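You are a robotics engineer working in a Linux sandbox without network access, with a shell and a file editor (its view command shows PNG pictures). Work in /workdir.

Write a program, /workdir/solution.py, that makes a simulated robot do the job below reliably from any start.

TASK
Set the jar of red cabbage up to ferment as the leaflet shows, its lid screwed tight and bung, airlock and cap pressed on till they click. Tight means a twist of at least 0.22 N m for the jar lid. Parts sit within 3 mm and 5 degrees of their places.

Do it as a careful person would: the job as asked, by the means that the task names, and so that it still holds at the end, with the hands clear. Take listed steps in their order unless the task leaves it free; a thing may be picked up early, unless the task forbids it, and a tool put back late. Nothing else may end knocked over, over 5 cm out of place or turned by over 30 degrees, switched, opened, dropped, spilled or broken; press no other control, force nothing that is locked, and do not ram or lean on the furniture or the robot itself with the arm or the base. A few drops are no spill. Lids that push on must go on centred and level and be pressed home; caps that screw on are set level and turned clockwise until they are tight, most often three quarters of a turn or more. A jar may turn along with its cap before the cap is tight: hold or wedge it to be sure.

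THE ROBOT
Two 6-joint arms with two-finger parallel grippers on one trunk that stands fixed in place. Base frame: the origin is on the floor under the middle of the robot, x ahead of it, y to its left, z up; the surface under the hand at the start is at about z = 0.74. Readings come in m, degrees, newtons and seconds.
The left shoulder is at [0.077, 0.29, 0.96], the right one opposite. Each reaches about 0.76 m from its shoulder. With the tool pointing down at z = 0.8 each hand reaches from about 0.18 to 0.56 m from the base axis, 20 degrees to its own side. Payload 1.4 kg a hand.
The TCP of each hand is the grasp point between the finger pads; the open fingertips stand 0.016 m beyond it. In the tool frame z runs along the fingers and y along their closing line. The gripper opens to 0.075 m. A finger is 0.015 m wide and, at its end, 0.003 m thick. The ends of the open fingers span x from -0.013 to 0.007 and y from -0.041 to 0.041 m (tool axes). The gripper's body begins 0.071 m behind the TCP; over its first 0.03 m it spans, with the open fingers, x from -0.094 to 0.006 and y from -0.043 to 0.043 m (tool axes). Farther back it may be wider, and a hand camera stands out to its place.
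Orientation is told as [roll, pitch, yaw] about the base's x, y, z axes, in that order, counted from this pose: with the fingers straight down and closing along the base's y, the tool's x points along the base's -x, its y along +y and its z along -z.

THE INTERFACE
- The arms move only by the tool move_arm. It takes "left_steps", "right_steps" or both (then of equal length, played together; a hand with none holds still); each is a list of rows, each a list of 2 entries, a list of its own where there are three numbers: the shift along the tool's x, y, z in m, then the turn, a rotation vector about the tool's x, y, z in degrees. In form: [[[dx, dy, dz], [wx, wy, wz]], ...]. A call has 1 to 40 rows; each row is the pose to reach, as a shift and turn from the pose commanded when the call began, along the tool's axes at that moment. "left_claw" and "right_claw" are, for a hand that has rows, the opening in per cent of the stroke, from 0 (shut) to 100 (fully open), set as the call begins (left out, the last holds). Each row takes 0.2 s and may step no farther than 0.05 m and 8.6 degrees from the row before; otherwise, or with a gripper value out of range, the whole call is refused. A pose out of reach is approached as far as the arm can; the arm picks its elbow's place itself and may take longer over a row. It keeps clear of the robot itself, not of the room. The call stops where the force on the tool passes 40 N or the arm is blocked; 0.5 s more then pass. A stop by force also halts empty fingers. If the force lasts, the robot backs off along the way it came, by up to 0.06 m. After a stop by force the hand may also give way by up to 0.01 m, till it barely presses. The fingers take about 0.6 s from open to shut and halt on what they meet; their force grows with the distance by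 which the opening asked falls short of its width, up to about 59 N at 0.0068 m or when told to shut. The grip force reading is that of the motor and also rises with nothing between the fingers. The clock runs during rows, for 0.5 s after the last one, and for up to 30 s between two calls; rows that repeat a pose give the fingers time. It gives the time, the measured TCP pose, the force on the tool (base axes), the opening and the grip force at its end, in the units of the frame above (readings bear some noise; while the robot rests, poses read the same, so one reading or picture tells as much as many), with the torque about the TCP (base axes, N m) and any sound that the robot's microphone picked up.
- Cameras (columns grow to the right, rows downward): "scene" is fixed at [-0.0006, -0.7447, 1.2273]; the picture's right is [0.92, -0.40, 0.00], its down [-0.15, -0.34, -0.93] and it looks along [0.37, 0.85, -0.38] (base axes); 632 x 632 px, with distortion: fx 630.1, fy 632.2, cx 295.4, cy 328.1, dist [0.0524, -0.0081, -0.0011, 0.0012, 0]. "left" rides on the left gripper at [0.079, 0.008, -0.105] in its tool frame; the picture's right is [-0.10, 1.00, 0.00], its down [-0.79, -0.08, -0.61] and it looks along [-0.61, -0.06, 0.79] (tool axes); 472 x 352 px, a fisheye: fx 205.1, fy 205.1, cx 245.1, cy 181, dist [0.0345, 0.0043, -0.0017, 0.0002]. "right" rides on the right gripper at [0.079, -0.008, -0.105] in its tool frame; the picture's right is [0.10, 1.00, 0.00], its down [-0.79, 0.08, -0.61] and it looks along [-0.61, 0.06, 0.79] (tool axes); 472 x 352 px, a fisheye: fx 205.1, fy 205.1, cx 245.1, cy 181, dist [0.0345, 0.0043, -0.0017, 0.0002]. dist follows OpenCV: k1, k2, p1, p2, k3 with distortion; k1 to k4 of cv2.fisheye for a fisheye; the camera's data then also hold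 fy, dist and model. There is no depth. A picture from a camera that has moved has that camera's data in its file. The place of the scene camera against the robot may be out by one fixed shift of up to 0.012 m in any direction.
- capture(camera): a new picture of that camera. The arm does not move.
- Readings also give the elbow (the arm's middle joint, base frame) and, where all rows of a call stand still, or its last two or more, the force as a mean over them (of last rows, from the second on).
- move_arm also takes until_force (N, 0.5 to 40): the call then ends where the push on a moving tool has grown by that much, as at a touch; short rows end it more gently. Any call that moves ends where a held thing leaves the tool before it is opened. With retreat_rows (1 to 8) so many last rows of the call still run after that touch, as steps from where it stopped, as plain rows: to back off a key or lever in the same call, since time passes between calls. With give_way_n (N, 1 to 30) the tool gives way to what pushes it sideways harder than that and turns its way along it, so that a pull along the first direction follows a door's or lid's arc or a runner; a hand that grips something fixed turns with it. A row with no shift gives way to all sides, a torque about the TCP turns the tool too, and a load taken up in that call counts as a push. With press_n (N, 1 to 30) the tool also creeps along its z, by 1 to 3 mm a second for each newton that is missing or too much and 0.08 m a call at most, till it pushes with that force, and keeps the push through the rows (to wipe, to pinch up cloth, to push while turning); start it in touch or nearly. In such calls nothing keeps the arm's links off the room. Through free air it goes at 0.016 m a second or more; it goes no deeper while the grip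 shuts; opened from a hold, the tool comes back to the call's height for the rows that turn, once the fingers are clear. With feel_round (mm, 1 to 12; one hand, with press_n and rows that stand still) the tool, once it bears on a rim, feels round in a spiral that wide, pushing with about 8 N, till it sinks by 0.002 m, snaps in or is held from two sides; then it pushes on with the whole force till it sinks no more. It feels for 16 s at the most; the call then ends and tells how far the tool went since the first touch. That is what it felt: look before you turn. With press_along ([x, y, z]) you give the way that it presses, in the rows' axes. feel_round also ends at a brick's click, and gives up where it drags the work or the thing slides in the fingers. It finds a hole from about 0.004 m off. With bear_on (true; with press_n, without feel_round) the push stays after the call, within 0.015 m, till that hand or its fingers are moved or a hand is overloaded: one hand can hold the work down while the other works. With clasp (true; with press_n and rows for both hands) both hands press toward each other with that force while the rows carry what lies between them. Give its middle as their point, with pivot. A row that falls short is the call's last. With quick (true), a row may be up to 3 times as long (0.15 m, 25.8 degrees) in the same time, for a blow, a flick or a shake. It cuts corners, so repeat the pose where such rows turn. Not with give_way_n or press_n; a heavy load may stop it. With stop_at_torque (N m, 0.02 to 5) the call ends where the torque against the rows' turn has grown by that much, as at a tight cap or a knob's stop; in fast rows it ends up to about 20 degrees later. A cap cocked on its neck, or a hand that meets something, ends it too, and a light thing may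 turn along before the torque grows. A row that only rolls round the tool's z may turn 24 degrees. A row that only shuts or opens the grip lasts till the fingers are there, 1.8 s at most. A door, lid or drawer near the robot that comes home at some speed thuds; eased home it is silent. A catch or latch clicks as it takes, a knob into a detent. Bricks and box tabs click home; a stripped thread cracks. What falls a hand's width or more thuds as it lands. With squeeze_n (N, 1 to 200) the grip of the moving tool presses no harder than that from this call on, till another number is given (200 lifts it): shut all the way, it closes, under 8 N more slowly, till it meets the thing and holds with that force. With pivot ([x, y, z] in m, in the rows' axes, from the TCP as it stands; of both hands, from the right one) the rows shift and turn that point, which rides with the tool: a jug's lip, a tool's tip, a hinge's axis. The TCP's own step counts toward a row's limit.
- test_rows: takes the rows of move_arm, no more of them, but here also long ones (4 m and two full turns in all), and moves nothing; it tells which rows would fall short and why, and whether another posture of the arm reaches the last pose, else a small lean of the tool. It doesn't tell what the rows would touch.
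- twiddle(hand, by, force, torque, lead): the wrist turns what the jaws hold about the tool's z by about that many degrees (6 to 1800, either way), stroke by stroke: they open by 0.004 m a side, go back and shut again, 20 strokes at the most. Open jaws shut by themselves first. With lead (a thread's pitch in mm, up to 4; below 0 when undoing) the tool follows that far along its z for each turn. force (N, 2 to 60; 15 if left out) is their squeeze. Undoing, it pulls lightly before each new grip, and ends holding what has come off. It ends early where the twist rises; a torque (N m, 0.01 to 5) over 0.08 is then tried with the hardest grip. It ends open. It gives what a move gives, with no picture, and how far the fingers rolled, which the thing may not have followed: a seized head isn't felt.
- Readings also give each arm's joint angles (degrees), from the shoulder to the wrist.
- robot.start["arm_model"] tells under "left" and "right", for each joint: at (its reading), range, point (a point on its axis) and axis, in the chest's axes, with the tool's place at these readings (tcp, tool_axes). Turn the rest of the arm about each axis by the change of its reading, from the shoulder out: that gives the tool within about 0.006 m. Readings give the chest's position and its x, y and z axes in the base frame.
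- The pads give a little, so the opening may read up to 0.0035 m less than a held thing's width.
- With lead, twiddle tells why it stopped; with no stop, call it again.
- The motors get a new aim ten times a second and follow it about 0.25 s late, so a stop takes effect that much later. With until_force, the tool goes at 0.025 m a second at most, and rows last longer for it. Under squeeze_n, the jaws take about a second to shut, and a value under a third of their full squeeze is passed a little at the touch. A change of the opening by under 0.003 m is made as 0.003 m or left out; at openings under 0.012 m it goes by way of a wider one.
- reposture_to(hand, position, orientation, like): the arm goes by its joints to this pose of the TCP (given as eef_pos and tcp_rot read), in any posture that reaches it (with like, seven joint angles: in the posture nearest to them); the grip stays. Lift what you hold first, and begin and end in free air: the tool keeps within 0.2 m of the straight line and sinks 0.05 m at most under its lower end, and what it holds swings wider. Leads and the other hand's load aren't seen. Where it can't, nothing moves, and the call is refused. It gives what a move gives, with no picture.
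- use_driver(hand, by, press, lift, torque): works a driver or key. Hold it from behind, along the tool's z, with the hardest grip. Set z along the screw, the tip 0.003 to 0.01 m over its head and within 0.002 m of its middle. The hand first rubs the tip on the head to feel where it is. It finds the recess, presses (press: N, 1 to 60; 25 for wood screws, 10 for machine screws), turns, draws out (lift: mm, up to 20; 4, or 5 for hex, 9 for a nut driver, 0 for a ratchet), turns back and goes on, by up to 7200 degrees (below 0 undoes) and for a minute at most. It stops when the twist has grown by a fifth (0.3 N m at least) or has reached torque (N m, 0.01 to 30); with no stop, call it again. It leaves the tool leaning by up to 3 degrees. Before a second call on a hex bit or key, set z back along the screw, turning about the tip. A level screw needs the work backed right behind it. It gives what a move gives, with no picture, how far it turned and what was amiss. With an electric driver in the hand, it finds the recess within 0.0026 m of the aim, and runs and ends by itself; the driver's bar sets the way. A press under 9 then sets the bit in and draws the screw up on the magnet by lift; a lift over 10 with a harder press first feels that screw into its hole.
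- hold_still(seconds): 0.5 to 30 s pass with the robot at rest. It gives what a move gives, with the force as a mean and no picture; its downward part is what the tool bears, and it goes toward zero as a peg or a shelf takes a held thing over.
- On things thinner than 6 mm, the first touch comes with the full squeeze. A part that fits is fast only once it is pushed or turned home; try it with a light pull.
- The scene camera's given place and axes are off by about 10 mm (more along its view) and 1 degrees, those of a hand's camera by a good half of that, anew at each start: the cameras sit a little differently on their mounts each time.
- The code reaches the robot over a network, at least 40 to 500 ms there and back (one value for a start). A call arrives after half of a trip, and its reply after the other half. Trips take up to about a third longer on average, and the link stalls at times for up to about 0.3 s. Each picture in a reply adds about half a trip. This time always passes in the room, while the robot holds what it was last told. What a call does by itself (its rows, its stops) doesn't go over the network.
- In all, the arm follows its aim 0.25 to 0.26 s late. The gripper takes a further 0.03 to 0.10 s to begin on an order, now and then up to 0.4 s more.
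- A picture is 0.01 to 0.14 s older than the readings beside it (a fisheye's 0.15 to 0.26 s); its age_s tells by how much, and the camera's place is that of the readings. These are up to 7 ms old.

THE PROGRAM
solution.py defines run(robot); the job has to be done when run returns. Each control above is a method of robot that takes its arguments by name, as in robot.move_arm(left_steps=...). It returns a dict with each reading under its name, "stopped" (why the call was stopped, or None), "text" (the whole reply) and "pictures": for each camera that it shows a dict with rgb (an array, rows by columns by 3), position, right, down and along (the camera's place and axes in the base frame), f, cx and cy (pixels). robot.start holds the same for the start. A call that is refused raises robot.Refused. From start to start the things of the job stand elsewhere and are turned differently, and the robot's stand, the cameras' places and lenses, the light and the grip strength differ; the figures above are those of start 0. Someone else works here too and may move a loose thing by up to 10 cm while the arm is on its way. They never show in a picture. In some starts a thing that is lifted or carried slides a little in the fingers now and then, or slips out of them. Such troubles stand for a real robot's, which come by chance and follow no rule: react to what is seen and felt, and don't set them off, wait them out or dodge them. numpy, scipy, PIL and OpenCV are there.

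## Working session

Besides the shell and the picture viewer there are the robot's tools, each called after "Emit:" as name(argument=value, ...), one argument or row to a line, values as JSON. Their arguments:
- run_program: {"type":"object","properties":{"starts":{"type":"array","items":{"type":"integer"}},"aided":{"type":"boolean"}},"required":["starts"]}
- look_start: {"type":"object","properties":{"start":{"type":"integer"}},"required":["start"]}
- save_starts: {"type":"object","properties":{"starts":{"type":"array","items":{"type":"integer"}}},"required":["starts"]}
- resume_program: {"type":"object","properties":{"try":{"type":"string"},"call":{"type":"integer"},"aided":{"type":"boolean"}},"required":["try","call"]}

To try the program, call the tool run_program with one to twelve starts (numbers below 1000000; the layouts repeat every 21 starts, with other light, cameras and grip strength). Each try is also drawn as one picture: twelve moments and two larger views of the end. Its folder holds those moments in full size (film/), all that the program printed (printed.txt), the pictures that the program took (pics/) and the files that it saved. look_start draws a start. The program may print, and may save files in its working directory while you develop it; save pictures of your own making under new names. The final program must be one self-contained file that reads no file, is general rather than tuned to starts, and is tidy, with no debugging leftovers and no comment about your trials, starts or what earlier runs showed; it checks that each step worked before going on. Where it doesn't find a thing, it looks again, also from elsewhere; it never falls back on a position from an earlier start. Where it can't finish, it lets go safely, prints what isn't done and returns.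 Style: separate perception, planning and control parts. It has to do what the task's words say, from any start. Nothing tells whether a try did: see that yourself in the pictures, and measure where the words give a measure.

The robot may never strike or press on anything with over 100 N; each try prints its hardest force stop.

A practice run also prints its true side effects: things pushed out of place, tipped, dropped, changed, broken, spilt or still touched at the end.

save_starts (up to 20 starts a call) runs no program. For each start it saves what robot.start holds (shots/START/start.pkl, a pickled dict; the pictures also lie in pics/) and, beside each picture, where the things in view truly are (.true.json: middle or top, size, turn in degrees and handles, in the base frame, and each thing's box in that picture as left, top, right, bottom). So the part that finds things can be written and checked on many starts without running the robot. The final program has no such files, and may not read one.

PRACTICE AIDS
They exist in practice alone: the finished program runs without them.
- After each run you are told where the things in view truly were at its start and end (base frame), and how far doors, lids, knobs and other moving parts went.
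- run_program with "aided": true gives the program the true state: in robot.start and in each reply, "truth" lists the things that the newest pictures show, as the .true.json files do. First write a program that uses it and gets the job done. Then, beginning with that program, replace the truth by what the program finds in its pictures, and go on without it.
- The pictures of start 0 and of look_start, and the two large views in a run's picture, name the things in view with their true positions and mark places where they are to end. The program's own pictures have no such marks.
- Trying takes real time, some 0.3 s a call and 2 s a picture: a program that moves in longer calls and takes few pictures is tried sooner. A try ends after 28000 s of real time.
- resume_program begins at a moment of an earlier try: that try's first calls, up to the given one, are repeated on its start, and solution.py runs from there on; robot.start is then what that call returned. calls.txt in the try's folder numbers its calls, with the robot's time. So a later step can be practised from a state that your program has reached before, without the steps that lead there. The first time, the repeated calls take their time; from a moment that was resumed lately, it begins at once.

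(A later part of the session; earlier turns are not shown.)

Emit:
run_program(
  starts=[2304,2326,2348,2370,2392,2414,2436,2458,2480,2502,2524,2546],
)

```text
start 2304: the program ran to its end; ended at 862 s after 465 calls; force stops 0; side effects: none; picture: runs/051_start2304/film.png
truly, at the start (base frame, m): pickling jar middle [0.515, 0.226, 0.815], turned 26.0 degrees; pressing grid middle [0.287, 0.354, 0.763], turned 179.0 degrees; pickle weight middle [0.381, 0.312, 0.748], turned 147.0 degrees; pickle weight middle [0.569, 0.409, 0.748], turned 168.0 degrees; airlock float middle [0.48, 0.066, 0.758], turned 93.0 degrees; jar lid middle [0.412, 0.48, 0.756], turned 64.0 degrees; rubber bung middle [0.613, 0.034, 0.755], turned -33.0 degrees; airlock middle [0.369, 0.066, 0.757], turned -171.0 degrees; airlock cap middle [0.254, -0.028, 0.748], turned 178.0 degrees; airlock stand middle [0.475, -0.03, 0.752], turned -90.0 degrees
truly, at the end (base frame, m): pickling jar middle [0.514, 0.226, 0.815], turned 25.0 degrees; pressing grid middle [0.515, 0.226, 0.863], turned 109.0 degrees; pickle weight middle [0.515, 0.226, 0.852], turned 156.0 degrees; pickle weight middle [0.515, 0.226, 0.868], turned 148.0 degrees; airlock float middle [0.515, 0.225, 0.956], turned 113.0 degrees; jar lid middle [0.514, 0.226, 0.895], turned 24.0 degrees; rubber bung middle [0.514, 0.226, 0.912], turned -13.0 degrees; airlock middle [0.514, 0.226, 0.945], turned -128.0 degrees; airlock cap middle [0.514, 0.226, 0.98], turned -112.0 degrees

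start 2326: the program ran to its end; ended at 1084 s after 687 calls; force stops 0; side effects: none; picture: runs/051_start2326/film.png
truly, at the start (base frame, m): pickling jar middle [0.601, 0.1, 0.815], turned 16.0 degrees; pressing grid middle [0.379, 0.208, 0.763], turned 168.0 degrees; pickle weight middle [0.687, 0.511, 0.748], turned -106.0 degrees; pickle weight middle [0.579, 0.341, 0.748], turned -52.0 degrees; airlock float middle [0.419, -0.006, 0.758], turned 147.0 degrees; jar lid middle [0.435, 0.438, 0.756], turned 13.0 degrees; rubber bung middle [0.5, 0.265, 0.755], turned -5.0 degrees; airlock middle [0.533, -0.273, 0.757], turned 105.0 degrees; airlock cap middle [0.351, 0.038, 0.748], turned -109.0 degrees
truly, at the end (base frame, m): pickling jar middle [0.6, 0.1, 0.815], turned 15.0 degrees; pressing grid middle [0.6, 0.1, 0.863], turned 168.0 degrees; pickle weight middle [0.601, 0.101, 0.852], turned -147.0 degrees; pickle weight middle [0.6, 0.1, 0.868], turned -82.0 degrees; airlock float middle [0.419, -0.006, 0.758], turned 147.0 degrees; jar lid middle [0.6, 0.1, 0.895], turned -30.0 degrees; rubber bung middle [0.603, 0.105, 0.921], turned -17.0 degrees; airlock middle [0.533, -0.273, 0.757], turned 105.0 degrees; airlock cap middle [0.351, 0.038, 0.748], turned -109.0 degrees
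Fitting the bung: the bung isn't where it was.
Fitting the bung: the bung has slipped off its seat.
Fitting the bung: the bung has slipped off its seat.
Fitting the bung: the bung didn't click.
Fitting the bung: the fingers missed the bung.
Fitting the bung: the bung didn't click.
Fitting the bung: the jar isn't where it was.
Giving up (the bung could not be fitted). Not fitted: bung, airlock, float, cap.

start 2348: the program ran to its end; ended at 843 s after 547 calls; force stops 0; side effects: none; picture: runs/051_start2348/film.png
truly, at the start (base frame, m): pickling jar middle [0.46, 0.193, 0.815], turned 132.0 degrees; pressing grid middle [0.8, 0.25, 0.763], turned -63.0 degrees; pickle weight middle [0.658, 0.186, 0.748], turned 130.0 degrees; pickle weight middle [0.629, 0.099, 0.748], turned -152.0 degrees; airlock float middle [0.277, 0.0, 0.758], turned -53.0 degrees; jar lid middle [0.749, 0.42, 0.756], turned 84.0 degrees; rubber bung middle [0.268, -0.081, 0.755], turned 151.0 degrees; airlock middle [0.496, 0.033, 0.757], turned -153.0 degrees; airlock cap middle [0.34, 0.092, 0.748], turned -28.0 degrees; airlock stand middle [0.385, -0.145, 0.752], turned -135.0 degrees
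truly, at the end (base frame, m): pickling jar middle [0.459, 0.193, 0.815], turned 131.0 degrees; pressing grid middle [0.459, 0.194, 0.863], turned -77.0 degrees; pickle weight middle [0.459, 0.195, 0.852], turned 152.0 degrees; pickle weight middle [0.459, 0.193, 0.868], turned -178.0 degrees; airlock float middle [0.46, 0.192, 0.956], turned -5.0 degrees; jar lid middle [0.459, 0.193, 0.895], turned 57.0 degrees; rubber bung middle [0.459, 0.193, 0.912], turned -163.0 degrees; airlock middle [0.459, 0.193, 0.945], turned -129.0 degrees; airlock cap middle [0.459, 0.193, 0.98], turned -3.0 degrees; cactus middle [0.354, -0.609, 0.82], turned 179.0 degrees

start 2370: the program ran to its end; ended at 924 s after 610 calls; force stops 0; side effects: none; picture: runs/051_start2370/film.png
truly, at the start (base frame, m): pickling jar middle [0.502, 0.114, 0.815], turned -101.0 degrees; pressing grid middle [0.582, 0.401, 0.763], turned 177.0 degrees; pickle weight middle [0.486, 0.344, 0.748], turned 108.0 degrees; pickle weight middle [0.314, 0.362, 0.748], turned 2.0 degrees; airlock float middle [0.425, -0.122, 0.758], turned 170.0 degrees; jar lid middle [0.382, 0.463, 0.756], turned -92.0 degrees; rubber bung middle [0.624, 0.033, 0.755], turned -44.0 degrees; airlock middle [0.48, -0.198, 0.757], turned 146.0 degrees; airlock cap middle [0.441, -0.027, 0.748], turned 42.0 degrees; airlock stand middle [0.525, -0.08, 0.752], turned -90.0 degrees
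truly, at the end (base frame, m): pickling jar middle [0.501, 0.115, 0.815], turned -102.0 degrees; pressing grid middle [0.501, 0.115, 0.863], turned 148.0 degrees; pickle weight middle [0.502, 0.115, 0.868], turned 74.0 degrees; pickle weight middle [0.501, 0.116, 0.852], turned -53.0 degrees; airlock float middle [0.501, 0.114, 0.956], turned -165.0 degrees; jar lid middle [0.501, 0.115, 0.895], turned -144.0 degrees; rubber bung middle [0.501, 0.115, 0.912], turned -13.0 degrees; airlock middle [0.501, 0.115, 0.945], turned -138.0 degrees; airlock cap middle [0.501, 0.115, 0.98], turned 48.0 degrees
Fitting the grid: the grid isn't where it was.
Fitting the lid: the left arm was stopped: stopped in row 5 (left hand): the held thing left the tool; the commanded pose is now the measured one.

start 2392: the program ran to its end; ended at 989 s after 592 calls; force stops 0; side effects: none; picture: runs/051_start2392/film.png
truly, at the start (base frame, m): pickling jar middle [0.508, 0.087, 0.815], turned -97.0 degrees; pressing grid middle [0.417, 0.279, 0.763], turned 68.0 degrees; pickle weight middle [0.541, 0.284, 0.748], turned 121.0 degrees; pickle weight middle [0.636, 0.434, 0.748], turned 112.0 degrees; airlock float middle [0.415, -0.219, 0.758], turned 127.0 degrees; jar lid middle [0.408, 0.499, 0.756], turned -10.0 degrees; rubber bung middle [0.349, 0.151, 0.755], turned 17.0 degrees; airlock middle [0.375, -0.139, 0.757], turned 113.0 degrees; airlock cap middle [0.48, -0.036, 0.748], turned -131.0 degrees; airlock stand middle [0.525, -0.13, 0.752], turned -90.0 degrees
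truly, at the end (base frame, m): pickling jar middle [0.508, 0.084, 0.815], turned -102.0 degrees; pressing grid middle [0.508, 0.083, 0.863], turned 37.0 degrees; pickle weight middle [0.509, 0.084, 0.852], turned -171.0 degrees; pickle weight middle [0.508, 0.083, 0.868], turned 69.0 degrees; airlock float middle [0.507, 0.084, 0.956], turned 151.0 degrees; jar lid middle [0.508, 0.084, 0.895], turned -71.0 degrees; rubber bung middle [0.508, 0.084, 0.912], turned 13.0 degrees; airlock middle [0.508, 0.084, 0.945], turned -140.0 degrees; airlock cap middle [0.508, 0.084, 0.98], turned -147.0 degrees
Fitting the weight 1: the left arm was stopped: stopped in row 9 (left hand): the held thing left the tool; the commanded pose is now the measured one.
Fitting the lid: the left arm was stopped: stopped in row 6 (left hand): the held thing left the tool; the commanded pose is now the measured one.

start 2414: the program ran to its end; ended at 787 s after 502 calls; force stops 0; side effects: none; picture: runs/051_start2414/film.png
truly, at the start (base frame, m): pickling jar middle [0.391, 0.002, 0.815], turned 71.0 degrees; pressing grid middle [0.493, 0.173, 0.763], turned 122.0 degrees; pickle weight middle [0.212, 0.096, 0.748], turned -161.0 degrees; pickle weight middle [0.196, 0.227, 0.748], turned -180.0 degrees; airlock float middle [0.604, -0.12, 0.758], turned 93.0 degrees; jar lid middle [0.147, 0.514, 0.756], turned -136.0 degrees; rubber bung middle [0.388, 0.193, 0.755], turned 102.0 degrees; airlock middle [0.497, -0.106, 0.757], turned -51.0 degrees; airlock cap middle [0.551, 0.099, 0.748], turned 0.0 degrees; leaflet middle [0.542, 0.405, 0.873], turned -56.0 degrees; airlock stand middle [0.56, -0.016, 0.752], turned -50.0 degrees
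truly, at the end (base frame, m): pickling jar middle [0.391, 0.002, 0.815], turned 70.0 degrees; pressing grid middle [0.392, 0.002, 0.863], turned 91.0 degrees; pickle weight middle [0.392, 0.003, 0.852], turned 21.0 degrees; pickle weight middle [0.392, 0.002, 0.868], turned 64.0 degrees; airlock float middle [0.393, 0.005, 0.956], turned 115.0 degrees; jar lid middle [0.391, 0.002, 0.895], turned -25.0 degrees; rubber bung middle [0.391, 0.002, 0.912], turned 82.0 degrees; airlock middle [0.391, 0.002, 0.945], turned 22.0 degrees; airlock cap middle [0.391, 0.002, 0.98], turned -15.0 degrees; leaflet middle [0.542, 0.405, 0.873], turned -56.0 degrees

start 2436: the program ran to its end; ended at 902 s after 534 calls; force stops 0; side effects: none; picture: runs/051_start2436/film.png
truly, at the start (base frame, m): pickling jar middle [0.513, 0.074, 0.815], turned 56.0 degrees; pressing grid middle [0.319, 0.179, 0.763], turned -15.0 degrees; pickle weight middle [0.341, 0.293, 0.748], turned 13.0 degrees; pickle weight middle [0.535, 0.238, 0.748], turned 48.0 degrees; airlock float middle [0.246, 0.07, 0.758], turned -41.0 degrees; jar lid middle [0.524, 0.382, 0.756], turned 165.0 degrees; rubber bung middle [0.426, -0.287, 0.755], turned -81.0 degrees; airlock middle [0.37, 0.044, 0.757], turned -75.0 degrees; airlock cap middle [0.349, -0.17, 0.748], turned -6.0 degrees; airlock stand middle [0.475, -0.08, 0.752], turned -90.0 degrees
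truly, at the end (base frame, m): pickling jar middle [0.512, 0.074, 0.815], turned 57.0 degrees; pressing grid middle [0.512, 0.074, 0.863], turned 1.0 degrees; pickle weight middle [0.511, 0.074, 0.852], turned -15.0 degrees; pickle weight middle [0.512, 0.074, 0.868], turned 30.0 degrees; airlock float middle [0.512, 0.073, 0.956], turned 11.0 degrees; jar lid middle [0.512, 0.074, 0.895], turned 128.0 degrees; rubber bung middle [0.512, 0.074, 0.912], turned -39.0 degrees; airlock middle [0.512, 0.074, 0.945], turned 154.0 degrees; airlock cap middle [0.512, 0.074, 0.98], turned 25.0 degrees

start 2458: the program ran to its end; ended at 863 s after 540 calls; force stops 0; side effects: none; picture: runs/051_start2458/film.png
truly, at the start (base frame, m): pickling jar middle [0.519, 0.081, 0.815], turned 148.0 degrees; pressing grid middle [0.459, -0.084, 0.763], turned -57.0 degrees; pickle weight middle [0.677, -0.023, 0.748], turned 45.0 degrees; pickle weight middle [0.565, 0.232, 0.748], turned -61.0 degrees; airlock float middle [0.509, -0.193, 0.758], turned 45.0 degrees; jar lid middle [0.73, 0.321, 0.756], turned -73.0 degrees; rubber bung middle [0.274, -0.048, 0.755], turned 47.0 degrees; airlock middle [0.464, -0.254, 0.757], turned -158.0 degrees; airlock cap middle [0.285, -0.234, 0.748], turned -170.0 degrees; airlock stand middle [0.385, -0.216, 0.752], turned -135.0 degrees; leaflet middle [0.665, -0.274, 0.873], turned -136.0 degrees
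truly, at the end (base frame, m): pickling jar middle [0.519, 0.081, 0.815], turned 148.0 degrees; pressing grid middle [0.519, 0.081, 0.863], turned -43.0 degrees; pickle weight middle [0.519, 0.08, 0.868], turned 65.0 degrees; pickle weight middle [0.518, 0.082, 0.852], turned -77.0 degrees; airlock float middle [0.521, 0.08, 0.956], turned 70.0 degrees; jar lid middle [0.519, 0.081, 0.895], turned -100.0 degrees; rubber bung middle [0.519, 0.081, 0.912], turned 91.0 degrees; airlock middle [0.519, 0.081, 0.945], turned 159.0 degrees; airlock cap middle [0.519, 0.081, 0.98], turned -125.0 degrees; cactus middle [0.354, -0.68, 0.82], turned 179.0 degrees; airlock stand middle [0.385, -0.216, 0.752], turned -135.0 degrees

start 2480: the program ran to its end; ended at 864 s after 643 calls; force stops 0; side effects: none; picture: runs/051_start2480/film.png
truly, at the start (base frame, m): pickling jar middle [0.576, 0.021, 0.815], turned 118.0 degrees; pressing grid middle [0.401, 0.294, 0.763], turned 165.0 degrees; pickle weight middle [0.414, -0.046, 0.748], turned -150.0 degrees; pickle weight middle [0.529, 0.333, 0.748], turned 67.0 degrees; airlock float middle [0.422, -0.165, 0.758], turned 132.0 degrees; jar lid middle [0.421, 0.54, 0.756], turned -12.0 degrees; rubber bung middle [0.316, -0.176, 0.755], turned -66.0 degrees; airlock middle [0.512, 0.225, 0.757], turned 66.0 degrees; airlock cap middle [0.382, -0.287, 0.748], turned 167.0 degrees; airlock stand middle [0.525, -0.13, 0.752], turned -90.0 degrees
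truly, at the end (base frame, m): pickling jar middle [0.575, 0.022, 0.815], turned 117.0 degrees; pressing grid middle [0.575, 0.022, 0.863], turned 144.0 degrees; pickle weight middle [0.575, 0.021, 0.852], turned -134.0 degrees; pickle weight middle [0.575, 0.021, 0.868], turned 45.0 degrees; airlock float middle [0.575, 0.021, 0.956], turned 163.0 degrees; jar lid middle [0.575, 0.022, 0.895], turned -75.0 degrees; rubber bung middle [0.575, 0.022, 0.912], turned -25.0 degrees; airlock middle [0.575, 0.022, 0.945], turned 152.0 degrees; airlock cap middle [0.575, 0.022, 0.98], turned -162.0 degrees

start 2502: the program ran to its end; ended at 1084 s after 673 calls; force stops 0; side effects: none; picture: runs/051_start2502/film.png
truly, at the start (base frame, m): pickling jar middle [0.618, 0.075, 0.815], turned -15.0 degrees; pressing grid middle [0.358, 0.093, 0.763], turned 58.0 degrees; pickle weight middle [0.444, 0.023, 0.748], turned 36.0 degrees; pickle weight middle [0.478, 0.196, 0.748], turned -151.0 degrees; airlock float middle [0.212, -0.263, 0.758], turned -147.0 degrees; jar lid middle [0.58, 0.297, 0.756], turned 28.0 degrees; rubber bung middle [0.5, -0.072, 0.755], turned -124.0 degrees; airlock middle [0.48, -0.275, 0.757], turned -25.0 degrees; airlock cap middle [0.342, -0.22, 0.748], turned -119.0 degrees; airlock stand middle [0.385, -0.145, 0.752], turned -135.0 degrees
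truly, at the end (base frame, m): pickling jar middle [0.616, 0.076, 0.815], turned -15.0 degrees; pressing grid middle [0.617, 0.076, 0.863], turned 63.0 degrees; pickle weight middle [0.617, 0.077, 0.852], turned 51.0 degrees; pickle weight middle [0.616, 0.076, 0.868], turned -151.0 degrees; airlock float middle [0.616, 0.075, 0.956], turned -52.0 degrees; jar lid middle [0.616, 0.076, 0.895], turned 0.0 degrees; rubber bung middle [0.616, 0.076, 0.912], turned -106.0 degrees; airlock middle [0.616, 0.076, 0.945], turned -150.0 degrees; airlock cap middle [0.616, 0.076, 0.98], turned -120.0 degrees; cactus middle [0.355, -0.609, 0.82], turned 179.0 degrees
Fitting the grid: the grid isn't where it was.

start 2524: the program ran to its end; ended at 796 s after 567 calls; force stops 0; side effects: none; picture: runs/051_start2524/film.png
truly, at the start (base frame, m): pickling jar middle [0.597, 0.005, 0.815], turned -107.0 degrees; pressing grid middle [0.647, 0.186, 0.763], turned 78.0 degrees; pickle weight middle [0.406, -0.041, 0.748], turned -121.0 degrees; pickle weight middle [0.53, 0.291, 0.748], turned -138.0 degrees; airlock float middle [0.49, -0.25, 0.758], turned -178.0 degrees; jar lid middle [0.396, 0.342, 0.756], turned -19.0 degrees; rubber bung middle [0.522, -0.127, 0.755], turned 59.0 degrees; airlock middle [0.584, -0.394, 0.757], turned -68.0 degrees; airlock cap middle [0.372, -0.315, 0.748], turned -153.0 degrees; airlock stand middle [0.575, -0.23, 0.752], turned -90.0 degrees
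truly, at the end (base frame, m): pickling jar middle [0.596, 0.005, 0.815], turned -108.0 degrees; pressing grid middle [0.596, 0.005, 0.863], turned 57.0 degrees; pickle weight middle [0.596, 0.004, 0.852], turned -101.0 degrees; airlock float middle [0.596, 0.005, 0.956], turned -148.0 degrees; jar lid middle [0.596, 0.005, 0.895], turned -49.0 degrees; rubber bung middle [0.596, 0.005, 0.912], turned 69.0 degrees; airlock middle [0.596, 0.005, 0.945], turned -160.0 degrees; airlock cap middle [0.596, 0.005, 0.98], turned -94.0 degrees

start 2546: the program ran to its end; ended at 799 s after 572 calls; force stops 0; side effects: none; picture: runs/051_start2546/film.png
truly, at the start (base frame, m): pickling jar middle [0.554, 0.067, 0.815], turned -150.0 degrees; pressing grid middle [0.43, 0.221, 0.763], turned -107.0 degrees; pickle weight middle [0.578, 0.206, 0.748], turned -27.0 degrees; pickle weight middle [0.395, 0.098, 0.748], turned -40.0 degrees; airlock float middle [0.456, -0.154, 0.758], turned -88.0 degrees; jar lid middle [0.526, 0.43, 0.756], turned -150.0 degrees; rubber bung middle [0.481, -0.315, 0.755], turned 139.0 degrees; airlock middle [0.629, -0.088, 0.757], turned -40.0 degrees; airlock cap middle [0.422, -0.018, 0.748], turned -106.0 degrees; airlock stand middle [0.575, -0.13, 0.752], turned -90.0 degrees
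truly, at the end (base frame, m): pickling jar middle [0.553, 0.066, 0.815], turned -151.0 degrees; pressing grid middle [0.553, 0.067, 0.863], turned -124.0 degrees; pickle weight middle [0.553, 0.067, 0.868], turned -43.0 degrees; pickle weight middle [0.552, 0.067, 0.852], turned -33.0 degrees; airlock float middle [0.554, 0.066, 0.956], turned -72.0 degrees; jar lid middle [0.553, 0.066, 0.895], turned 163.0 degrees; rubber bung middle [0.553, 0.066, 0.912], turned 179.0 degrees; airlock middle [0.553, 0.066, 0.945], turned -153.0 degrees; airlock cap middle [0.553, 0.066, 0.98], turned -90.0 degrees
```

```bash
cd /workdir && ls runs/051_start2326 runs/051_start2326/film && cat runs/051_start2326/printed.txt && ls runs/051_start2326/pics | wc -l && wc -l runs/051_start2326/calls.txt && md5sum solution.py
```

```text
runs/051_start2326:
calls.txt
film
film.png
pics
printed.txt
solution.py

runs/051_start2326/film:
00_0s.png
01_40s.png
02_88s.png
03_124s.png
04_174s.png
05_244s.png
06_386s.png
07_535s.png
08_697s.png
09_820s.png
10_958s.png
11_1084s.png
Fitting the bung: the bung isn't where it was.
Fitting the bung: the bung has slipped off its seat.
Fitting the bung: the bung has slipped off its seat.
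Fitting the bung: the bung didn't click.
Fitting the bung: the fingers missed the bung.
Fitting the bung: the bung didn't click.
Fitting the bung: the jar isn't where it was.
Giving up (the bung could not be fitted). Not fitted: bung, airlock, float, cap.
384
687 runs/051_start2326/calls.txt
069e15c513380692ff3e5ab7135ac9c4  solution.py
```

View /workdir/runs/051_start2326/film.png

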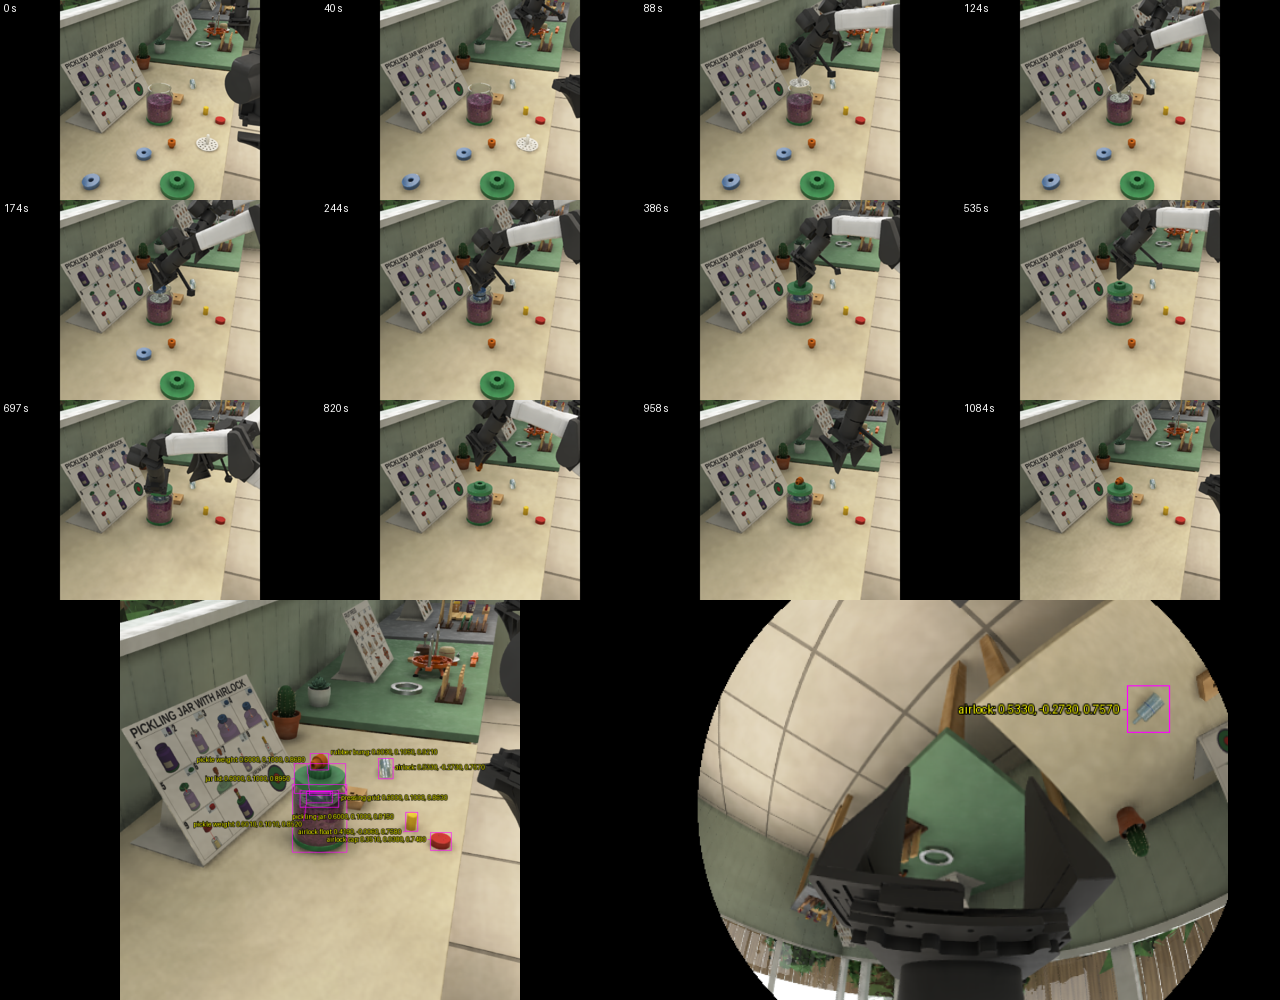

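```bash
cd /workdir && cat src/50_task.py | sed -n 1,420p
```

```text
# =============================================================================
# The task
# =============================================================================

# Poses to survey the table from, for the left arm: bearing and distance from its base, height, twist, tilt.
SURVEY_POSES = np.array([(-35, 0.22, 1.03, -30, 0), (-25, 0.30, 1.04, 0, 10), (-10, 0.40, 1.05, 35, 25),
                         (10, 0.28, 1.03, -40, 8), (30, 0.22, 1.03, 0, 5), (60, 0.30, 1.03, -30, 7),
                         (75, 0.28, 1.02, 10, 5)])
# What is added to them from one search to the next, so that each looks from elsewhere.
SURVEY_CHANGES = np.array([(0, 0, 0, 0, 0), (-8, 0.04, 0.01, 15, 8), (12, 0.06, 0.02, -20, 15),
                           (-12, 0.0, -0.03, -25, 5)])

# What each part goes onto, and heights of its bottom over the table: where it first meets that,
# where it has surely gone in, where the hand must be able to take it, and where it ends.
Fit = namedtuple("Fit", "base entry inside lowest rest")
FITS = {
    "grid": Fit("jar", 0.150, 0.140, 0.100, 0.100),
    "weight 1": Fit("grid", 0.146, 0.136, 0.134, 0.104),
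    "weight 2": Fit("grid", 0.146, 0.136, 0.134, 0.120),
    "lid": Fit("jar", 0.150, 0.1465, 0.1385, 0.1385),
    "bung": Fit("lid", 0.1715, 0.1685, 0.157, 0.157),
    "airlock": Fit("bung", 0.187, 0.181, 0.165, 0.165),
    "float": Fit("airlock", 0.245, 0.235, 0.230, 0.198),
    "cap": Fit("airlock", 0.245, 0.241, 0.232, 0.232),
}
PUSH_FITS, TIGHT_AT_ENTRY = ("bung", "airlock", "cap"), ("lid", "bung", "airlock")
STANDOFF = 0.022
# How far the opening fingers keep from the jar's neck, and from the airlock's rim, where they could catch.
NECK_BERTH, RIM_BERTH = 2 * MM, 4.5 * MM
# Where a part is aimed, ahead of and beside the middle of its base, one try after another till it goes in.
# Most are short of it, since the soft wrist lets a part slide ahead once it touches.
AIMS = MM * np.array([(-0.3, 0, 0), (-1.6, 0, 0), (-0.8, 1.7, 0), (-0.8, -1.7, 0), (1.4, 0, 0), (-3, 0, 0),
                      (0.9, 2, 0), (0.9, -2, 0)])
# The cameras make a held part seem a little farther ahead than it is.
SEEMING_LEAD = MM * np.array([0.4, 0, 0])
ATTEMPTS = 7
TUG_FORCE, HARDEST_PUSH = 3, 32
THREAD_PITCH, THREAD_TURN = 0.004, 720 * DEG
CLOSING_TORQUE, TIGHT_TORQUE = 0.12, 0.37
LID_LIFT = 0.008


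def survey_joints(side, bearing, distance, height, twist, tilt):
    bearing, twist = MIRROR[side] * bearing * DEG, MIRROR[side] * twist * DEG
    place = np.r_[ARM_BASE[side][:2] + distance * np.array([np.cos(bearing), np.sin(bearing)]), height]
    return solve_joints(side, pose(hand_rotation(bearing + twist, tilt * DEG), place))


def is_gripped(kind, width):
    return 0.75 * GRIPS[kind].width - 2 * MM < width < GRIPS[kind].width + 3 * MM


class Job:
    def __init__(self, robot):
        self.world = World()
        self.rig = Rig(robot, self.world)
        self.first = self.rig.moment_of({side: robot.start["pictures"][side] for side in SIDES})
        self.stack, self.fastened, self.lost, self.searched = ["jar"], set(), set(), set()
        self.cameras, self.searches, self.handicaps = SIDES, 0, Counter()

    # ---- looking

    def scan(self):
        """Pictures of the table from several poses of each free hand."""
        rig, moments = self.rig, []
        free = [side for side in SIDES if self.world.held_by(side) is None]
        for side in free[::-1][:len(free) - 1]:
            rig.park(side)
        for side in free:
            for values in SURVEY_POSES + SURVEY_CHANGES[self.searches % len(SURVEY_CHANGES)]:
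                q = survey_joints(side, *values)
                if joint_room(q) > 0 and rig.room(side).clearance(q)[0] > 0.02:
                    rig.travel(side, q, STROKE)
                    moments.append(rig.capture(side))
            rig.park(side)
        self.searches += 1
        return moments

    def survey(self):
        rig, world = self.rig, self.world
        moments = [self.first] + self.scan()
        for side in SIDES:
            views = [moment.views[side] for moment in moments if side in moment.views]
            world.mounts[side] = calibrate_mount(views, rig.width(side), rig.given_mounts[side])
        build_map(world, moments)
        self.locate(moments)

    def loose_things(self):
        """The things that should be standing or lying on the table."""
        taken = self.stack[1:] + [self.world.held_by(side) for side in SIDES]
        return [name for name in ("jar",) + PARTS if name not in taken]

    def inspect(self, name):
        """Pictures of a thing on the table from close by and from several sides."""
        rig, thing, moments = self.rig, self.world.things[name], []
        for heading in np.array([-70, 0, 70]) * DEG:
            if plan := plan_close_view(self.world, middle_of(thing.kind, thing.pose), heading):
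                side, hand = plan
                with suppress(Trouble):
                    rig.park(other_side(side))
                    rig.go(side, hand, STROKE)
                    moments.append(rig.capture(side))
                    self.world.aim_views(moments[-1])
        return moments

    def relocate(self, name, moments):
        """Put a loose thing where the pictures show it, if they do; returns whether they did."""
        world = self.world
        T = find_on_table(world, name, [view for moment in moments for view in moment.views.values()])
        if T is not None and name == "jar" and name in world.things:
            world.slide(self.stack, 10 * MM, (T - world.things[name].pose)[:3, 3] * [1, 1, 0])
        elif T is not None:
            world.put(name, T, spread_on_table(T, 10))
        return T is not None

    def locate(self, moments):
        """Find the loose things that are lost, or that these pictures don't show where they were thought to be.

        A part that may have fallen is looked at closely; if it touches another thing, it may be propped up on that.
        """
        world = self.world
        for name in self.loose_things():
            fallen = name in self.lost and name != "jar"
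            if fallen or sum(moment.shows(name) for moment in moments) < 2:
                if self.relocate(name, moments) and (fallen or name in TOPPLING):
                    moments = moments + self.inspect(name)
                    self.relocate(name, moments)
                    thing = world.things[name]
                    if elbow_room(world, name, middle_of(thing.kind, thing.pose)[:2]) < 0:
                        world.loosen(name, spread(0, 10, 12), height_of(thing.kind) / 2)
        world.observe(moments)
        self.lost = {name for name in self.loose_things() if not any(moment.shows(name) for moment in moments)}

    def find(self, name):
        """Search the table if anything has been lost from sight; this part and the jar have to turn up."""
        needed = {name, "jar"}
        if self.lost & needed or self.lost - self.searched:
            moments = self.scan()
            self.searched |= self.lost
            self.world.observe(moments)
            self.locate(moments)
        if self.lost & needed:
            raise Trouble(f"the {min(self.lost & needed)} can't be found")

    def seek_fallen(self, name):
        """Look on the table for a part that has been left on the jar and doesn't show there."""
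        moments = self.scan()
        self.world.observe(moments)
        if self.relocate(name, moments):
            self.stack.remove(name)
            self.lost.add(name)
            self.world.set_looks(name, self.world.things[name].kind)
            raise Trouble(f"the {name} has fallen off the jar")

    def look(self, *cameras, reaches=USUAL_REACHES):
        """Take pictures and refine the estimates, allowing for a slide of what the hands hold."""
        world = self.world
        moment = self.rig.capture(*(cameras or self.cameras))
        for side, view in moment.views.items():
            if name := world.held_by(side):
                world.follow_slide(name, view, GRIPS[world.things[name].kind].height)
        world.observe([moment], reaches)
        self.lost.update(name for name in self.loose_things()[1:] if moment.misses(name))
        return moment

    def sight(self, name, deviation, *cameras, share=0.45, reaches=USUAL_REACHES):
        """Look, and make sure that a thing is about where it was thought to be."""
        group = self.stack if name in self.stack else [name]
        self.world.slide(group, deviation)
        moment = self.look(*cameras, reaches=reaches)
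        name = group[0]
        self.lost.discard(name)
        if any(moment.shows(member, share) for member in group):
            return
        doubtful = name not in self.searched and (name != "jar" or moment.misses(name))
        if doubtful or self.world.has_moved(name, moment):
            self.lost.add(name)
            raise Trouble(f"the {name} isn't where it was")

    def post_observer(self, side, name):
        """Have the other hand's camera watch a part's place from the side, if it can."""
        rig, other, fit = self.rig, other_side(side), FITS[name]
        rig.opening[other] = STROKE
        below = 0 if name in PARTS[4:] else fit.entry
        view = plan_view(rig.room(other), self.seat(name, fit.entry)[:3, 3], rig.heading(side), below)
        self.cameras = (side,)
        if view is not None:
            with suppress(Unreachable):
                rig.go(other, view, STROKE)
                self.cameras = SIDES

    # ---- picking up

    def seat(self, name, height, base=None):
        """Pose of a part at this height over the middle of what it goes onto, or of another base."""
        base = self.world.things[base or FITS[name].base]
        return standing(carry(base.pose, UP * height_of(base.kind)), TABLE_Z + height)

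    def lifts(self, name):
        fit = FITS[name]
        return np.linspace(0, fit.entry + STANDOFF - fit.lowest, 3)

    def close_in(self, name, side, hand, opening):
        """Bring a hand down to its pose at a thing, by sight."""
        rig, thing = self.rig, self.world.things[name]
        hold = inverse(thing.pose) @ hand
        lift = UP * pick_lift(thing.kind, thing.pose)
        rig.park(other_side(side))
        rig.go(side, shifted(hand, lift), opening)
        self.sight(name, 4 * MM, side, share=0.7 if name in SLENDER else 0.45, reaches=WIDE_REACHES)
        if joint_room(self.world.joints_for(side, thing.pose @ hold)) < -2 * DEG:
            raise Unreachable(side, f"the {name} is harder to reach than it seemed")
        rig.line(side, shifted(thing.pose @ hold, lift / 3))
        self.sight(name, 0.0, side, share=0.3)
        self.searched.discard(name)
        rig.settle(side, thing.pose @ hold, 1.2 * MM)

    def grasp(self, name, side, hand):
        thing = self.world.things[name]
        grip = GRIPS[thing.kind]
        self.close_in(name, side, hand, open_width(thing.kind, thing.pose))
        if not is_gripped(thing.kind, self.rig.shut(side, grip.squeeze)):
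            raise Trouble(f"the fingers missed the {name}")
        if name in self.stack:
            self.stack.remove(name)
        else:
            thing.resting = thing.pose
        self.world.grip(name, side, self.rig.q, grip.height)

    def tug(self, name):
        """Pull a thing over the table to where it can be gripped."""
        rig, world, thing = self.rig, self.world, self.world.things[name]
        plan = plan_tug(world, name)
        if plan is None:
            raise Trouble(f"the {name} is out of reach")
        side, hand, opening, twist = plan
        self.close_in(name, side, hand, opening)
        hand, force = rig.tool(side), np.zeros(3)
        if opening:
            rig.shut(side, TUG_FORCE)
        else:
            hand, force = shifted(hand, -HOOK_GAP * UP), -TUG_FORCE * UP
        path = [nudged(hand, share * twist) for share in np.r_[np.zeros(4), np.linspace(0, 1, 20)]]
        rig.lead(side, [rig.loaded_joints(side, T, FINGERTIP, force) for T in path])
        rig.open(side, opening)
        world.put(name, path[-1] @ inverse(hand) @ thing.pose, spread_on_table(thing.pose, 10))
        rig.lead(side, rig.way_to(side, world.joints_for(side, shifted(path[-1], 0.04 * UP))))
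        self.sight(name, 0.0, side)

    def take(self, name):
        """Get a part into a hand in such a way that it can be fitted."""
        for _ in range(4):
            thing = self.world.things[name]
            plan = plan_pick(self.world, name, self.seat(name, FITS[name].lowest), self.lifts(name), self.handicaps)
            if plan is None:
                self.tug(name)
                continue
            lift = pick_lift(thing.kind, thing.pose)
            self.grasp(name, plan.side, plan.hand)
            self.withdraw(plan.side, lift)
            self.look(plan.side)
            if plan.relay is None:
                return
            self.put_down(name, plan.relay)
            self.handicaps["relay"] += 1
        raise Trouble(f"the {name} can't be gripped in a useful way")

    # ---- carrying and putting down

    def hand_for(self, name, seat):
        """Tool pose near the present one at which a held thing is on the seat."""
        now = self.rig.pose_of(name)
        return pose(swing(now[:3, 2], seat[:3, 2]) @ now[:3, :3], seat[:3, 3]) @ inverse(self.world.things[name].pose)

    def release(self, name, deviations, rest=None):
        thing = self.world.things[name]
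        side = thing.holder
        self.world.let_go(name, self.rig.q, deviations, rest)
        self.rig.open(side, GRIPS[thing.kind].width + 2 * RELEASE_PLAY)

    def withdraw(self, side, height=0.04):
        self.rig.line(side, shifted(self.rig.tool(side), UP * height))

    def put_down(self, name, *wishes):
        """Put a held thing on the table: at a pose wished for, else where it was, else at any free place.

        A part that is laid on its side may tip as the fingers open, and so is looked at closely.
        """
        rig, thing = self.rig, self.world.things[name]
        side = thing.holder
        spots = [*wishes, thing.resting, *relay_spots(self.world, name, thing.resting)]
        plan = plan_put_down(rig.room(side, laden=False), name, spots)
        if plan is None:
            raise Trouble(f"there is no place for the {name}")
        spot, hand = plan
        touching = hand @ thing.pose
        rig.go(side, shifted(hand, 0.04 * UP))
        self.look(side)
        for height in (5 * MM, -1 * MM):
            rig.line(side, self.hand_for(name, shifted(touching, height * UP)))
        self.release(name, spread_on_table(spot, 3), spot)
        self.withdraw(side, pick_lift(thing.kind, spot))
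        if name in TOPPLING and is_lying(spot):
            moments = self.inspect(name)
            self.relocate(name, moments)
            self.world.observe(moments)
        else:
            self.sight(name, 0.0, side)

    def over_seat(self, name):
        """Tool pose that has a held part over its place. If it is held too badly for that, it is put down."""
        thing, lifts = self.world.things[name], self.lifts(name)
        side = thing.holder
        hand = plan_place(self.rig.room(side, laden=False), thing.pose, self.seat(name, FITS[name].lowest), lifts)
        if hand is None:
            self.put_down(name)
            raise Unreachable(side, f"the {name} can't be fitted as it was held")
        return shifted(hand, lifts[-1] * UP)

    def bring(self, name):
        """Carry a part over the jar, stopping short of it to see that it is still there."""
        rig, side = self.rig, self.world.things[name].holder
        hand = self.over_seat(name)
        short = shifted(hand, 0.04 * UP - 0.07 * outward(side, hand))
        rig.go(side, short if np.isfinite(rig.room(side).strain(short)) else hand)
        self.sight("jar", 4 * MM, side)
        rig.go(side, self.over_seat(name))
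        self.post_observer(side, name)
        self.sight("jar", 2 * MM)

    # ---- fitting

    def offset(self, name, base=None):
        """Where the bottom of a part is: sideways from its place, and over the table."""
        return self.rig.pose_of(name)[:3, 3] - self.seat(name, 0, base)[:3, 3]

    def line_up(self, name, height, base, aim):
        """Hold a part upright at this height and off the middle of a base by aim, correcting by sight."""
        rig, thing = self.rig, self.world.things[name]
        for tolerance in np.linspace(0.5, 1.1, 6) * MM:
            goal = shifted(self.seat(name, height, base), aim)
            rig.settle(thing.holder, self.hand_for(name, goal), 0.7 * tolerance, thing.pose[:3, 3])
            if thing.kind == "weight" and height < FITS[name].entry:
                self.world.slide(self.stack[1:], 1.5 * MM)
            self.look()
            tilt = angle_between(rig.pose_of(name)[:3, 2], UP)
            if length((self.offset(name, base) - aim)[:2]) < tolerance and tilt < (0.3 + tolerance / MM) * DEG:
                break

    def is_in(self, name):
        """Look whether a held part has gone into its place all round."""
        self.look()
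        offset, tilt = self.offset(name), angle_between(self.rig.pose_of(name)[:3, 2], UP)
        high_side = offset[2] + SHAPES[self.world.things[name].kind][0][0] * max(tilt - 3 * DEG, 0)
        return length(offset[:2]) < 6 * MM and high_side < (FITS[name].entry + FITS[name].inside) / 2 + 0.3 * MM

    def enter(self, name):
        """Line a held part up over its place and lower it till it has gone in.

        The lid is set down dead centre and lightly, as a jolt of the jar would shift the weights.
        """
        rig, fit, thing = self.rig, FITS[name], self.world.things[name]
        aims, beyond = (AIMS - AIMS[0] + SEEMING_LEAD, 0.3 * MM) if name == "lid" else (AIMS, 1.5 * MM)
        rig.sounds = ""
        for aim in aims @ rot_z(rig.heading(thing.holder)).T:
            self.line_up(name, fit.entry + 4.5 * MM, fit.base, aim)
            goal = shifted(self.seat(name, fit.inside - beyond), aim)
            rig.line(thing.holder, self.hand_for(name, goal), step=3 * MM)
            if self.is_in(name):
                return
            if name in TIGHT_AT_ENTRY:
                rig.press(thing.holder, thing.pose[:3, 3], 3, self.offset(name)[2] - fit.inside + 1 * MM)
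                if self.is_in(name):
                    return
            self.withdraw(thing.holder, 6 * MM)
            self.world.loosen_in_hand(name, GRIPS[thing.kind].height, 0.7)
        self.withdraw(thing.holder)
        self.put_down(name)
        raise Trouble(f"the {name} doesn't go in")

    def lower(self, name):
        """Take a part that has gone in as far down as the fingers have room, and centre it there.

        A weight is centred in the jar, and so draws the grid there by its stem. As its hole has some play,
        the second weight is held a little to the far side of wherever the first has come to lie.
        """
        rig, world, fit = self.rig, self.world, FITS[name]
        thing = world.things[name]
        base = "jar" if thing.kind == "weight" else fit.base
        aim = rot_z(rig.heading(thing.holder)) @ SEEMING_LEAD
        if name == "weight 2":
            aim[:2] -= np.clip(0.5 * self.offset("weight 1", base)[:2], -0.7 * MM, 0.7 * MM)
        room = rig.room(thing.holder, laden=False)
        room.opening = GRIPS[thing.kind].width + 2 * RELEASE_PLAY
        heights = np.arange(max(self.offset(name)[2], fit.rest + 2 * MM), fit.rest + 1.5 * MM, -1 * MM)
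        hands = np.array([self.hand_for(name, self.seat(name, height)) for height in heights])
        q = world.joints_for(thing.holder, hands)
        berth = RIM_BERTH if name == "float" else NECK_BERTH
        free = ((room.clearance(q) > berth) & (joint_room(q) > 0)) | (heights > fit.lowest - 1.5 * MM)
        lowest = np.cumprod(free).sum() - 1
        rig.line(thing.holder, hands[lowest], step=6 * MM)
        self.line_up(name, heights[lowest], base, aim)

    def leave(self, name, height):
        """Let go of a part that stays on the jar at this height, and take the hand away."""
        world, fit = self.world, FITS[name]
        side = world.things[name].holder
        self.release(name, spread(1, 1, 1))
        world.attach(name, fit.base, height, spread(0.5, 1, 0.5))
        self.stack.append(name)
        self.withdraw(side, max(0.04, fit.entry - fit.lowest))

    def press_home(self, name):
        """Press a held part down till it clicks or the arm can do no more, and let go of it."""
        rig, thing, rest = self.rig, self.world.things[name], FITS[name].rest
        rig.shut(thing.holder, 40)
        force = rig.press(thing.holder, thing.pose[:3, 3], HARDEST_PUSH, self.offset(name)[2] - rest + 5 * MM)
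        if not rig.snapped() and not self.is_in(name):
            raise Trouble(f"the {name} has slipped off its seat")
        if rig.snapped() or force >= HARDEST_PUSH:
```

```bash
cd /workdir && sed -n 420,700p src/50_task.py
```

```text
        if rig.snapped() or force >= HARDEST_PUSH:
            self.fastened.add(name)
        self.leave(name, rest if name in self.fastened else max(self.offset(name)[2], rest))

    def press_again(self, name):
        plan = plan_press(self.world, name)
        if plan is None:
            raise Trouble(f"the {name} can't be gripped again")
        self.grasp(name, plan.side, plan.hand)
        self.rig.sounds = ""
        self.press_home(name)
        self.post_observer(plan.side, name)
        if name not in self.fastened:
            raise Trouble(f"the {name} didn't click")

    # ---- the lid

    def on_knob(self, heading, tilt, rise=0.0):
        lid = self.world.things["lid"].pose
        return standing(lid[:2, 3], lid[2, 3] + rise) @ hand_on("lid", heading, tilt)

    def turn_lid(self, stroke, torques):
        """One clockwise stroke, which adds its readings to torques. Returns whether the lid is tight.

        Once the twist rises, the hand bears down on the jar so that this doesn't turn along.
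        """
        rig, (side, tilt, first, last) = self.rig, stroke
        heading, twist = first, 0.0

        def rise(heading):
            return THREAD_PITCH * (heading - first) / (2 * np.pi)

        while heading > last + 1 * DEG and twist < TIGHT_TORQUE:
            closing = max(torques[-3:]) - np.median(torques) > CLOSING_TORQUE
            sweep = min(heading - last, (15 if not closing else 3 if twist < 0.3 else 2) * DEG)
            path = [rig.loaded_joints(side, self.on_knob(a, tilt, rise(a)), GRASP_POINT, -UP * (12 if closing else 3))
                    for a in np.linspace(heading, heading - sweep, 4)]
            rig.lead(side, rig.way_to(side, path[0]) + path[1:])
            heading -= sweep
            torques.append(rig.reply[side + "_ft_torque"][2])
            twist = min(torques[-1] - np.median(torques), np.inf if closing else TIGHT_TORQUE - 0.01)
        tight = twist >= TIGHT_TORQUE
        unloaded = self.on_knob(heading + 3 * DEG * tight, tilt, rise(heading))
        rig.lead(side, rig.way_to(side, self.world.joints_for(side, unloaded)))
        rig.open(side, KNOB_OPENING)
        self.world.slide(["lid"], 0.0, UP * rise(heading))
        return tight

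    def screw_lid(self):
        rig, world = self.rig, self.world
        stroke = plan_stroke(world, self.seat("lid", FITS["lid"].rest))
        if stroke is None:
            raise Trouble("no hand can turn the lid")
        side, tilt, first, last = stroke
        rig.park(other_side(side))
        rig.go(side, self.on_knob(first, tilt, 0.03), KNOB_OPENING)
        self.sight("lid", 4 * MM, side)
        rig.line(side, self.on_knob(first, tilt, LID_LIFT))
        torques = [0.0] * 3
        for _ in range(int(1.4 * THREAD_TURN / (first - last)) + 2):
            world.loosen("lid", spread(0.1, 1.5, 0.1))
            self.sight("lid", 2 * MM, side)
            rig.settle(side, self.on_knob(first, tilt), 1.2 * MM)
            if not is_gripped("lid", rig.shut(side, GRIPS["lid"].squeeze)):
                raise Trouble("the fingers missed the lid's knob")
            if self.turn_lid(stroke, torques):
                self.fastened.add("lid")
                self.withdraw(side)
                return self.post_observer(side, "lid")
            self.withdraw(side, LID_LIFT)
            headings = np.linspace(last, first, int((first - last) / (6 * DEG)) + 2)
            rig.follow(side, world.joints_for(side, self.on_knob(headings, tilt, LID_LIFT)))
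        raise Trouble("the lid doesn't get tight")

    # ---- the steps

    def check(self, name):
        """Make sure by eye that a part sits on the jar, low enough and level."""
        world, fit = self.world, FITS[name]
        if name == "float":
            world.set_looks(name, "sunk float")
        world.slide(self.stack, 2 * MM)
        if fit.base == "grid":
            world.slide(self.stack[1:], 2 * MM)
        world.attach(name, fit.base, fit.rest, spread(0.5 if name in self.fastened else 1.5, 3, 2))
        seen = self.look().shows(name)
        high, tilt = self.offset(name)[2] - fit.rest, angle_between(world.things[name].pose[:3, 2], UP)
        if seen and (high > 3 * MM or tilt > 5 * DEG):
            self.fastened.discard(name)
            raise Trouble(f"the {name} sits {high / MM:.0f} mm high and {tilt / DEG:.0f} degrees askew")
        if not seen and name not in self.fastened:
            self.seek_fallen(name)
        world.attach(name, fit.base, fit.rest, spread(0.3 if name in self.fastened else 1.0, 0.5, 0.3))
        if name in ("weight 2", "float"):
            for hidden in ("grid", "weight 1", "weight 2", name):
                world.set_looks(hidden)

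    def fit(self, name):
        """Do what is left to do for one part."""
        self.find(name)
        if name in self.stack and name not in self.fastened and not self.look().shows(name):
            self.seek_fallen(name)
        if name not in self.stack:
            if self.world.things[name].holder is None:
                self.take(name)
            self.bring(name)
            self.enter(name)
            if name in PUSH_FITS:
                self.press_home(name)
            elif name == "lid":
                self.leave(name, FITS[name].inside)
            else:
                self.lower(name)
                self.leave(name, FITS[name].rest)
        if name == "lid" and name not in self.fastened:
            self.screw_lid()
        if name in PUSH_FITS and name not in self.fastened:
            self.press_again(name)
        self.check(name)

    def note_slip(self, name):
        """A part has left the fingers: right over its place it has probably dropped in, elsewhere it is lost."""
        if length(self.offset(name)[:2]) < 5 * MM:
            self.leave(name, FITS[name].inside)
        else:
            self.world.let_go(name, self.rig.q, spread(1, 1, 1), standing((0, 0)))
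            self.lost.add(name)

    def recover(self):
        """Get both hands into free air, and note what they have lost."""
        rig, world = self.rig, self.world
        for side in SIDES:
            with suppress(Trouble):
                rig.relax(side)
                name = world.held_by(side)
                if name and not is_gripped(world.things[name].kind, rig.width(side)):
                    self.note_slip(name)
                if world.held_by(side) is None and rig.opening[side] == 0:
                    rig.open(side, min(rig.width(side) + 0.016, STROKE))
                if rig.room(side).clearance(rig.q[side])[0] < 0.03:
                    self.withdraw(side, 0.05)

    def complete(self, name):
        self.searched, self.handicaps = set(), Counter()
        for _ in range(ATTEMPTS):
            try:
                return self.fit(name)
            except Trouble as trouble:
                print(f"Fitting the {name}: {trouble}.")
                if isinstance(trouble, Unreachable):
                    self.handicaps[trouble.side] += 0.7
                self.recover()
        raise Trouble(f"the {name} could not be fitted")

    def finish(self):
        """Put down what the hands still hold and take them away from the work."""
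        for side in SIDES * 3:
            try:
                if name := self.world.held_by(side):
                    self.put_down(name)
                self.rig.park(side)
            except Trouble:
                self.recover()


def run(robot):
    job, left = Job(robot), list(PARTS)
    try:
        job.survey()
        while left:
            job.complete(left[0])
            left.pop(0)
    except Exception as trouble:
        print(f"Giving up ({trouble}). Not fitted: {', '.join(left)}.")
    job.finish()
```

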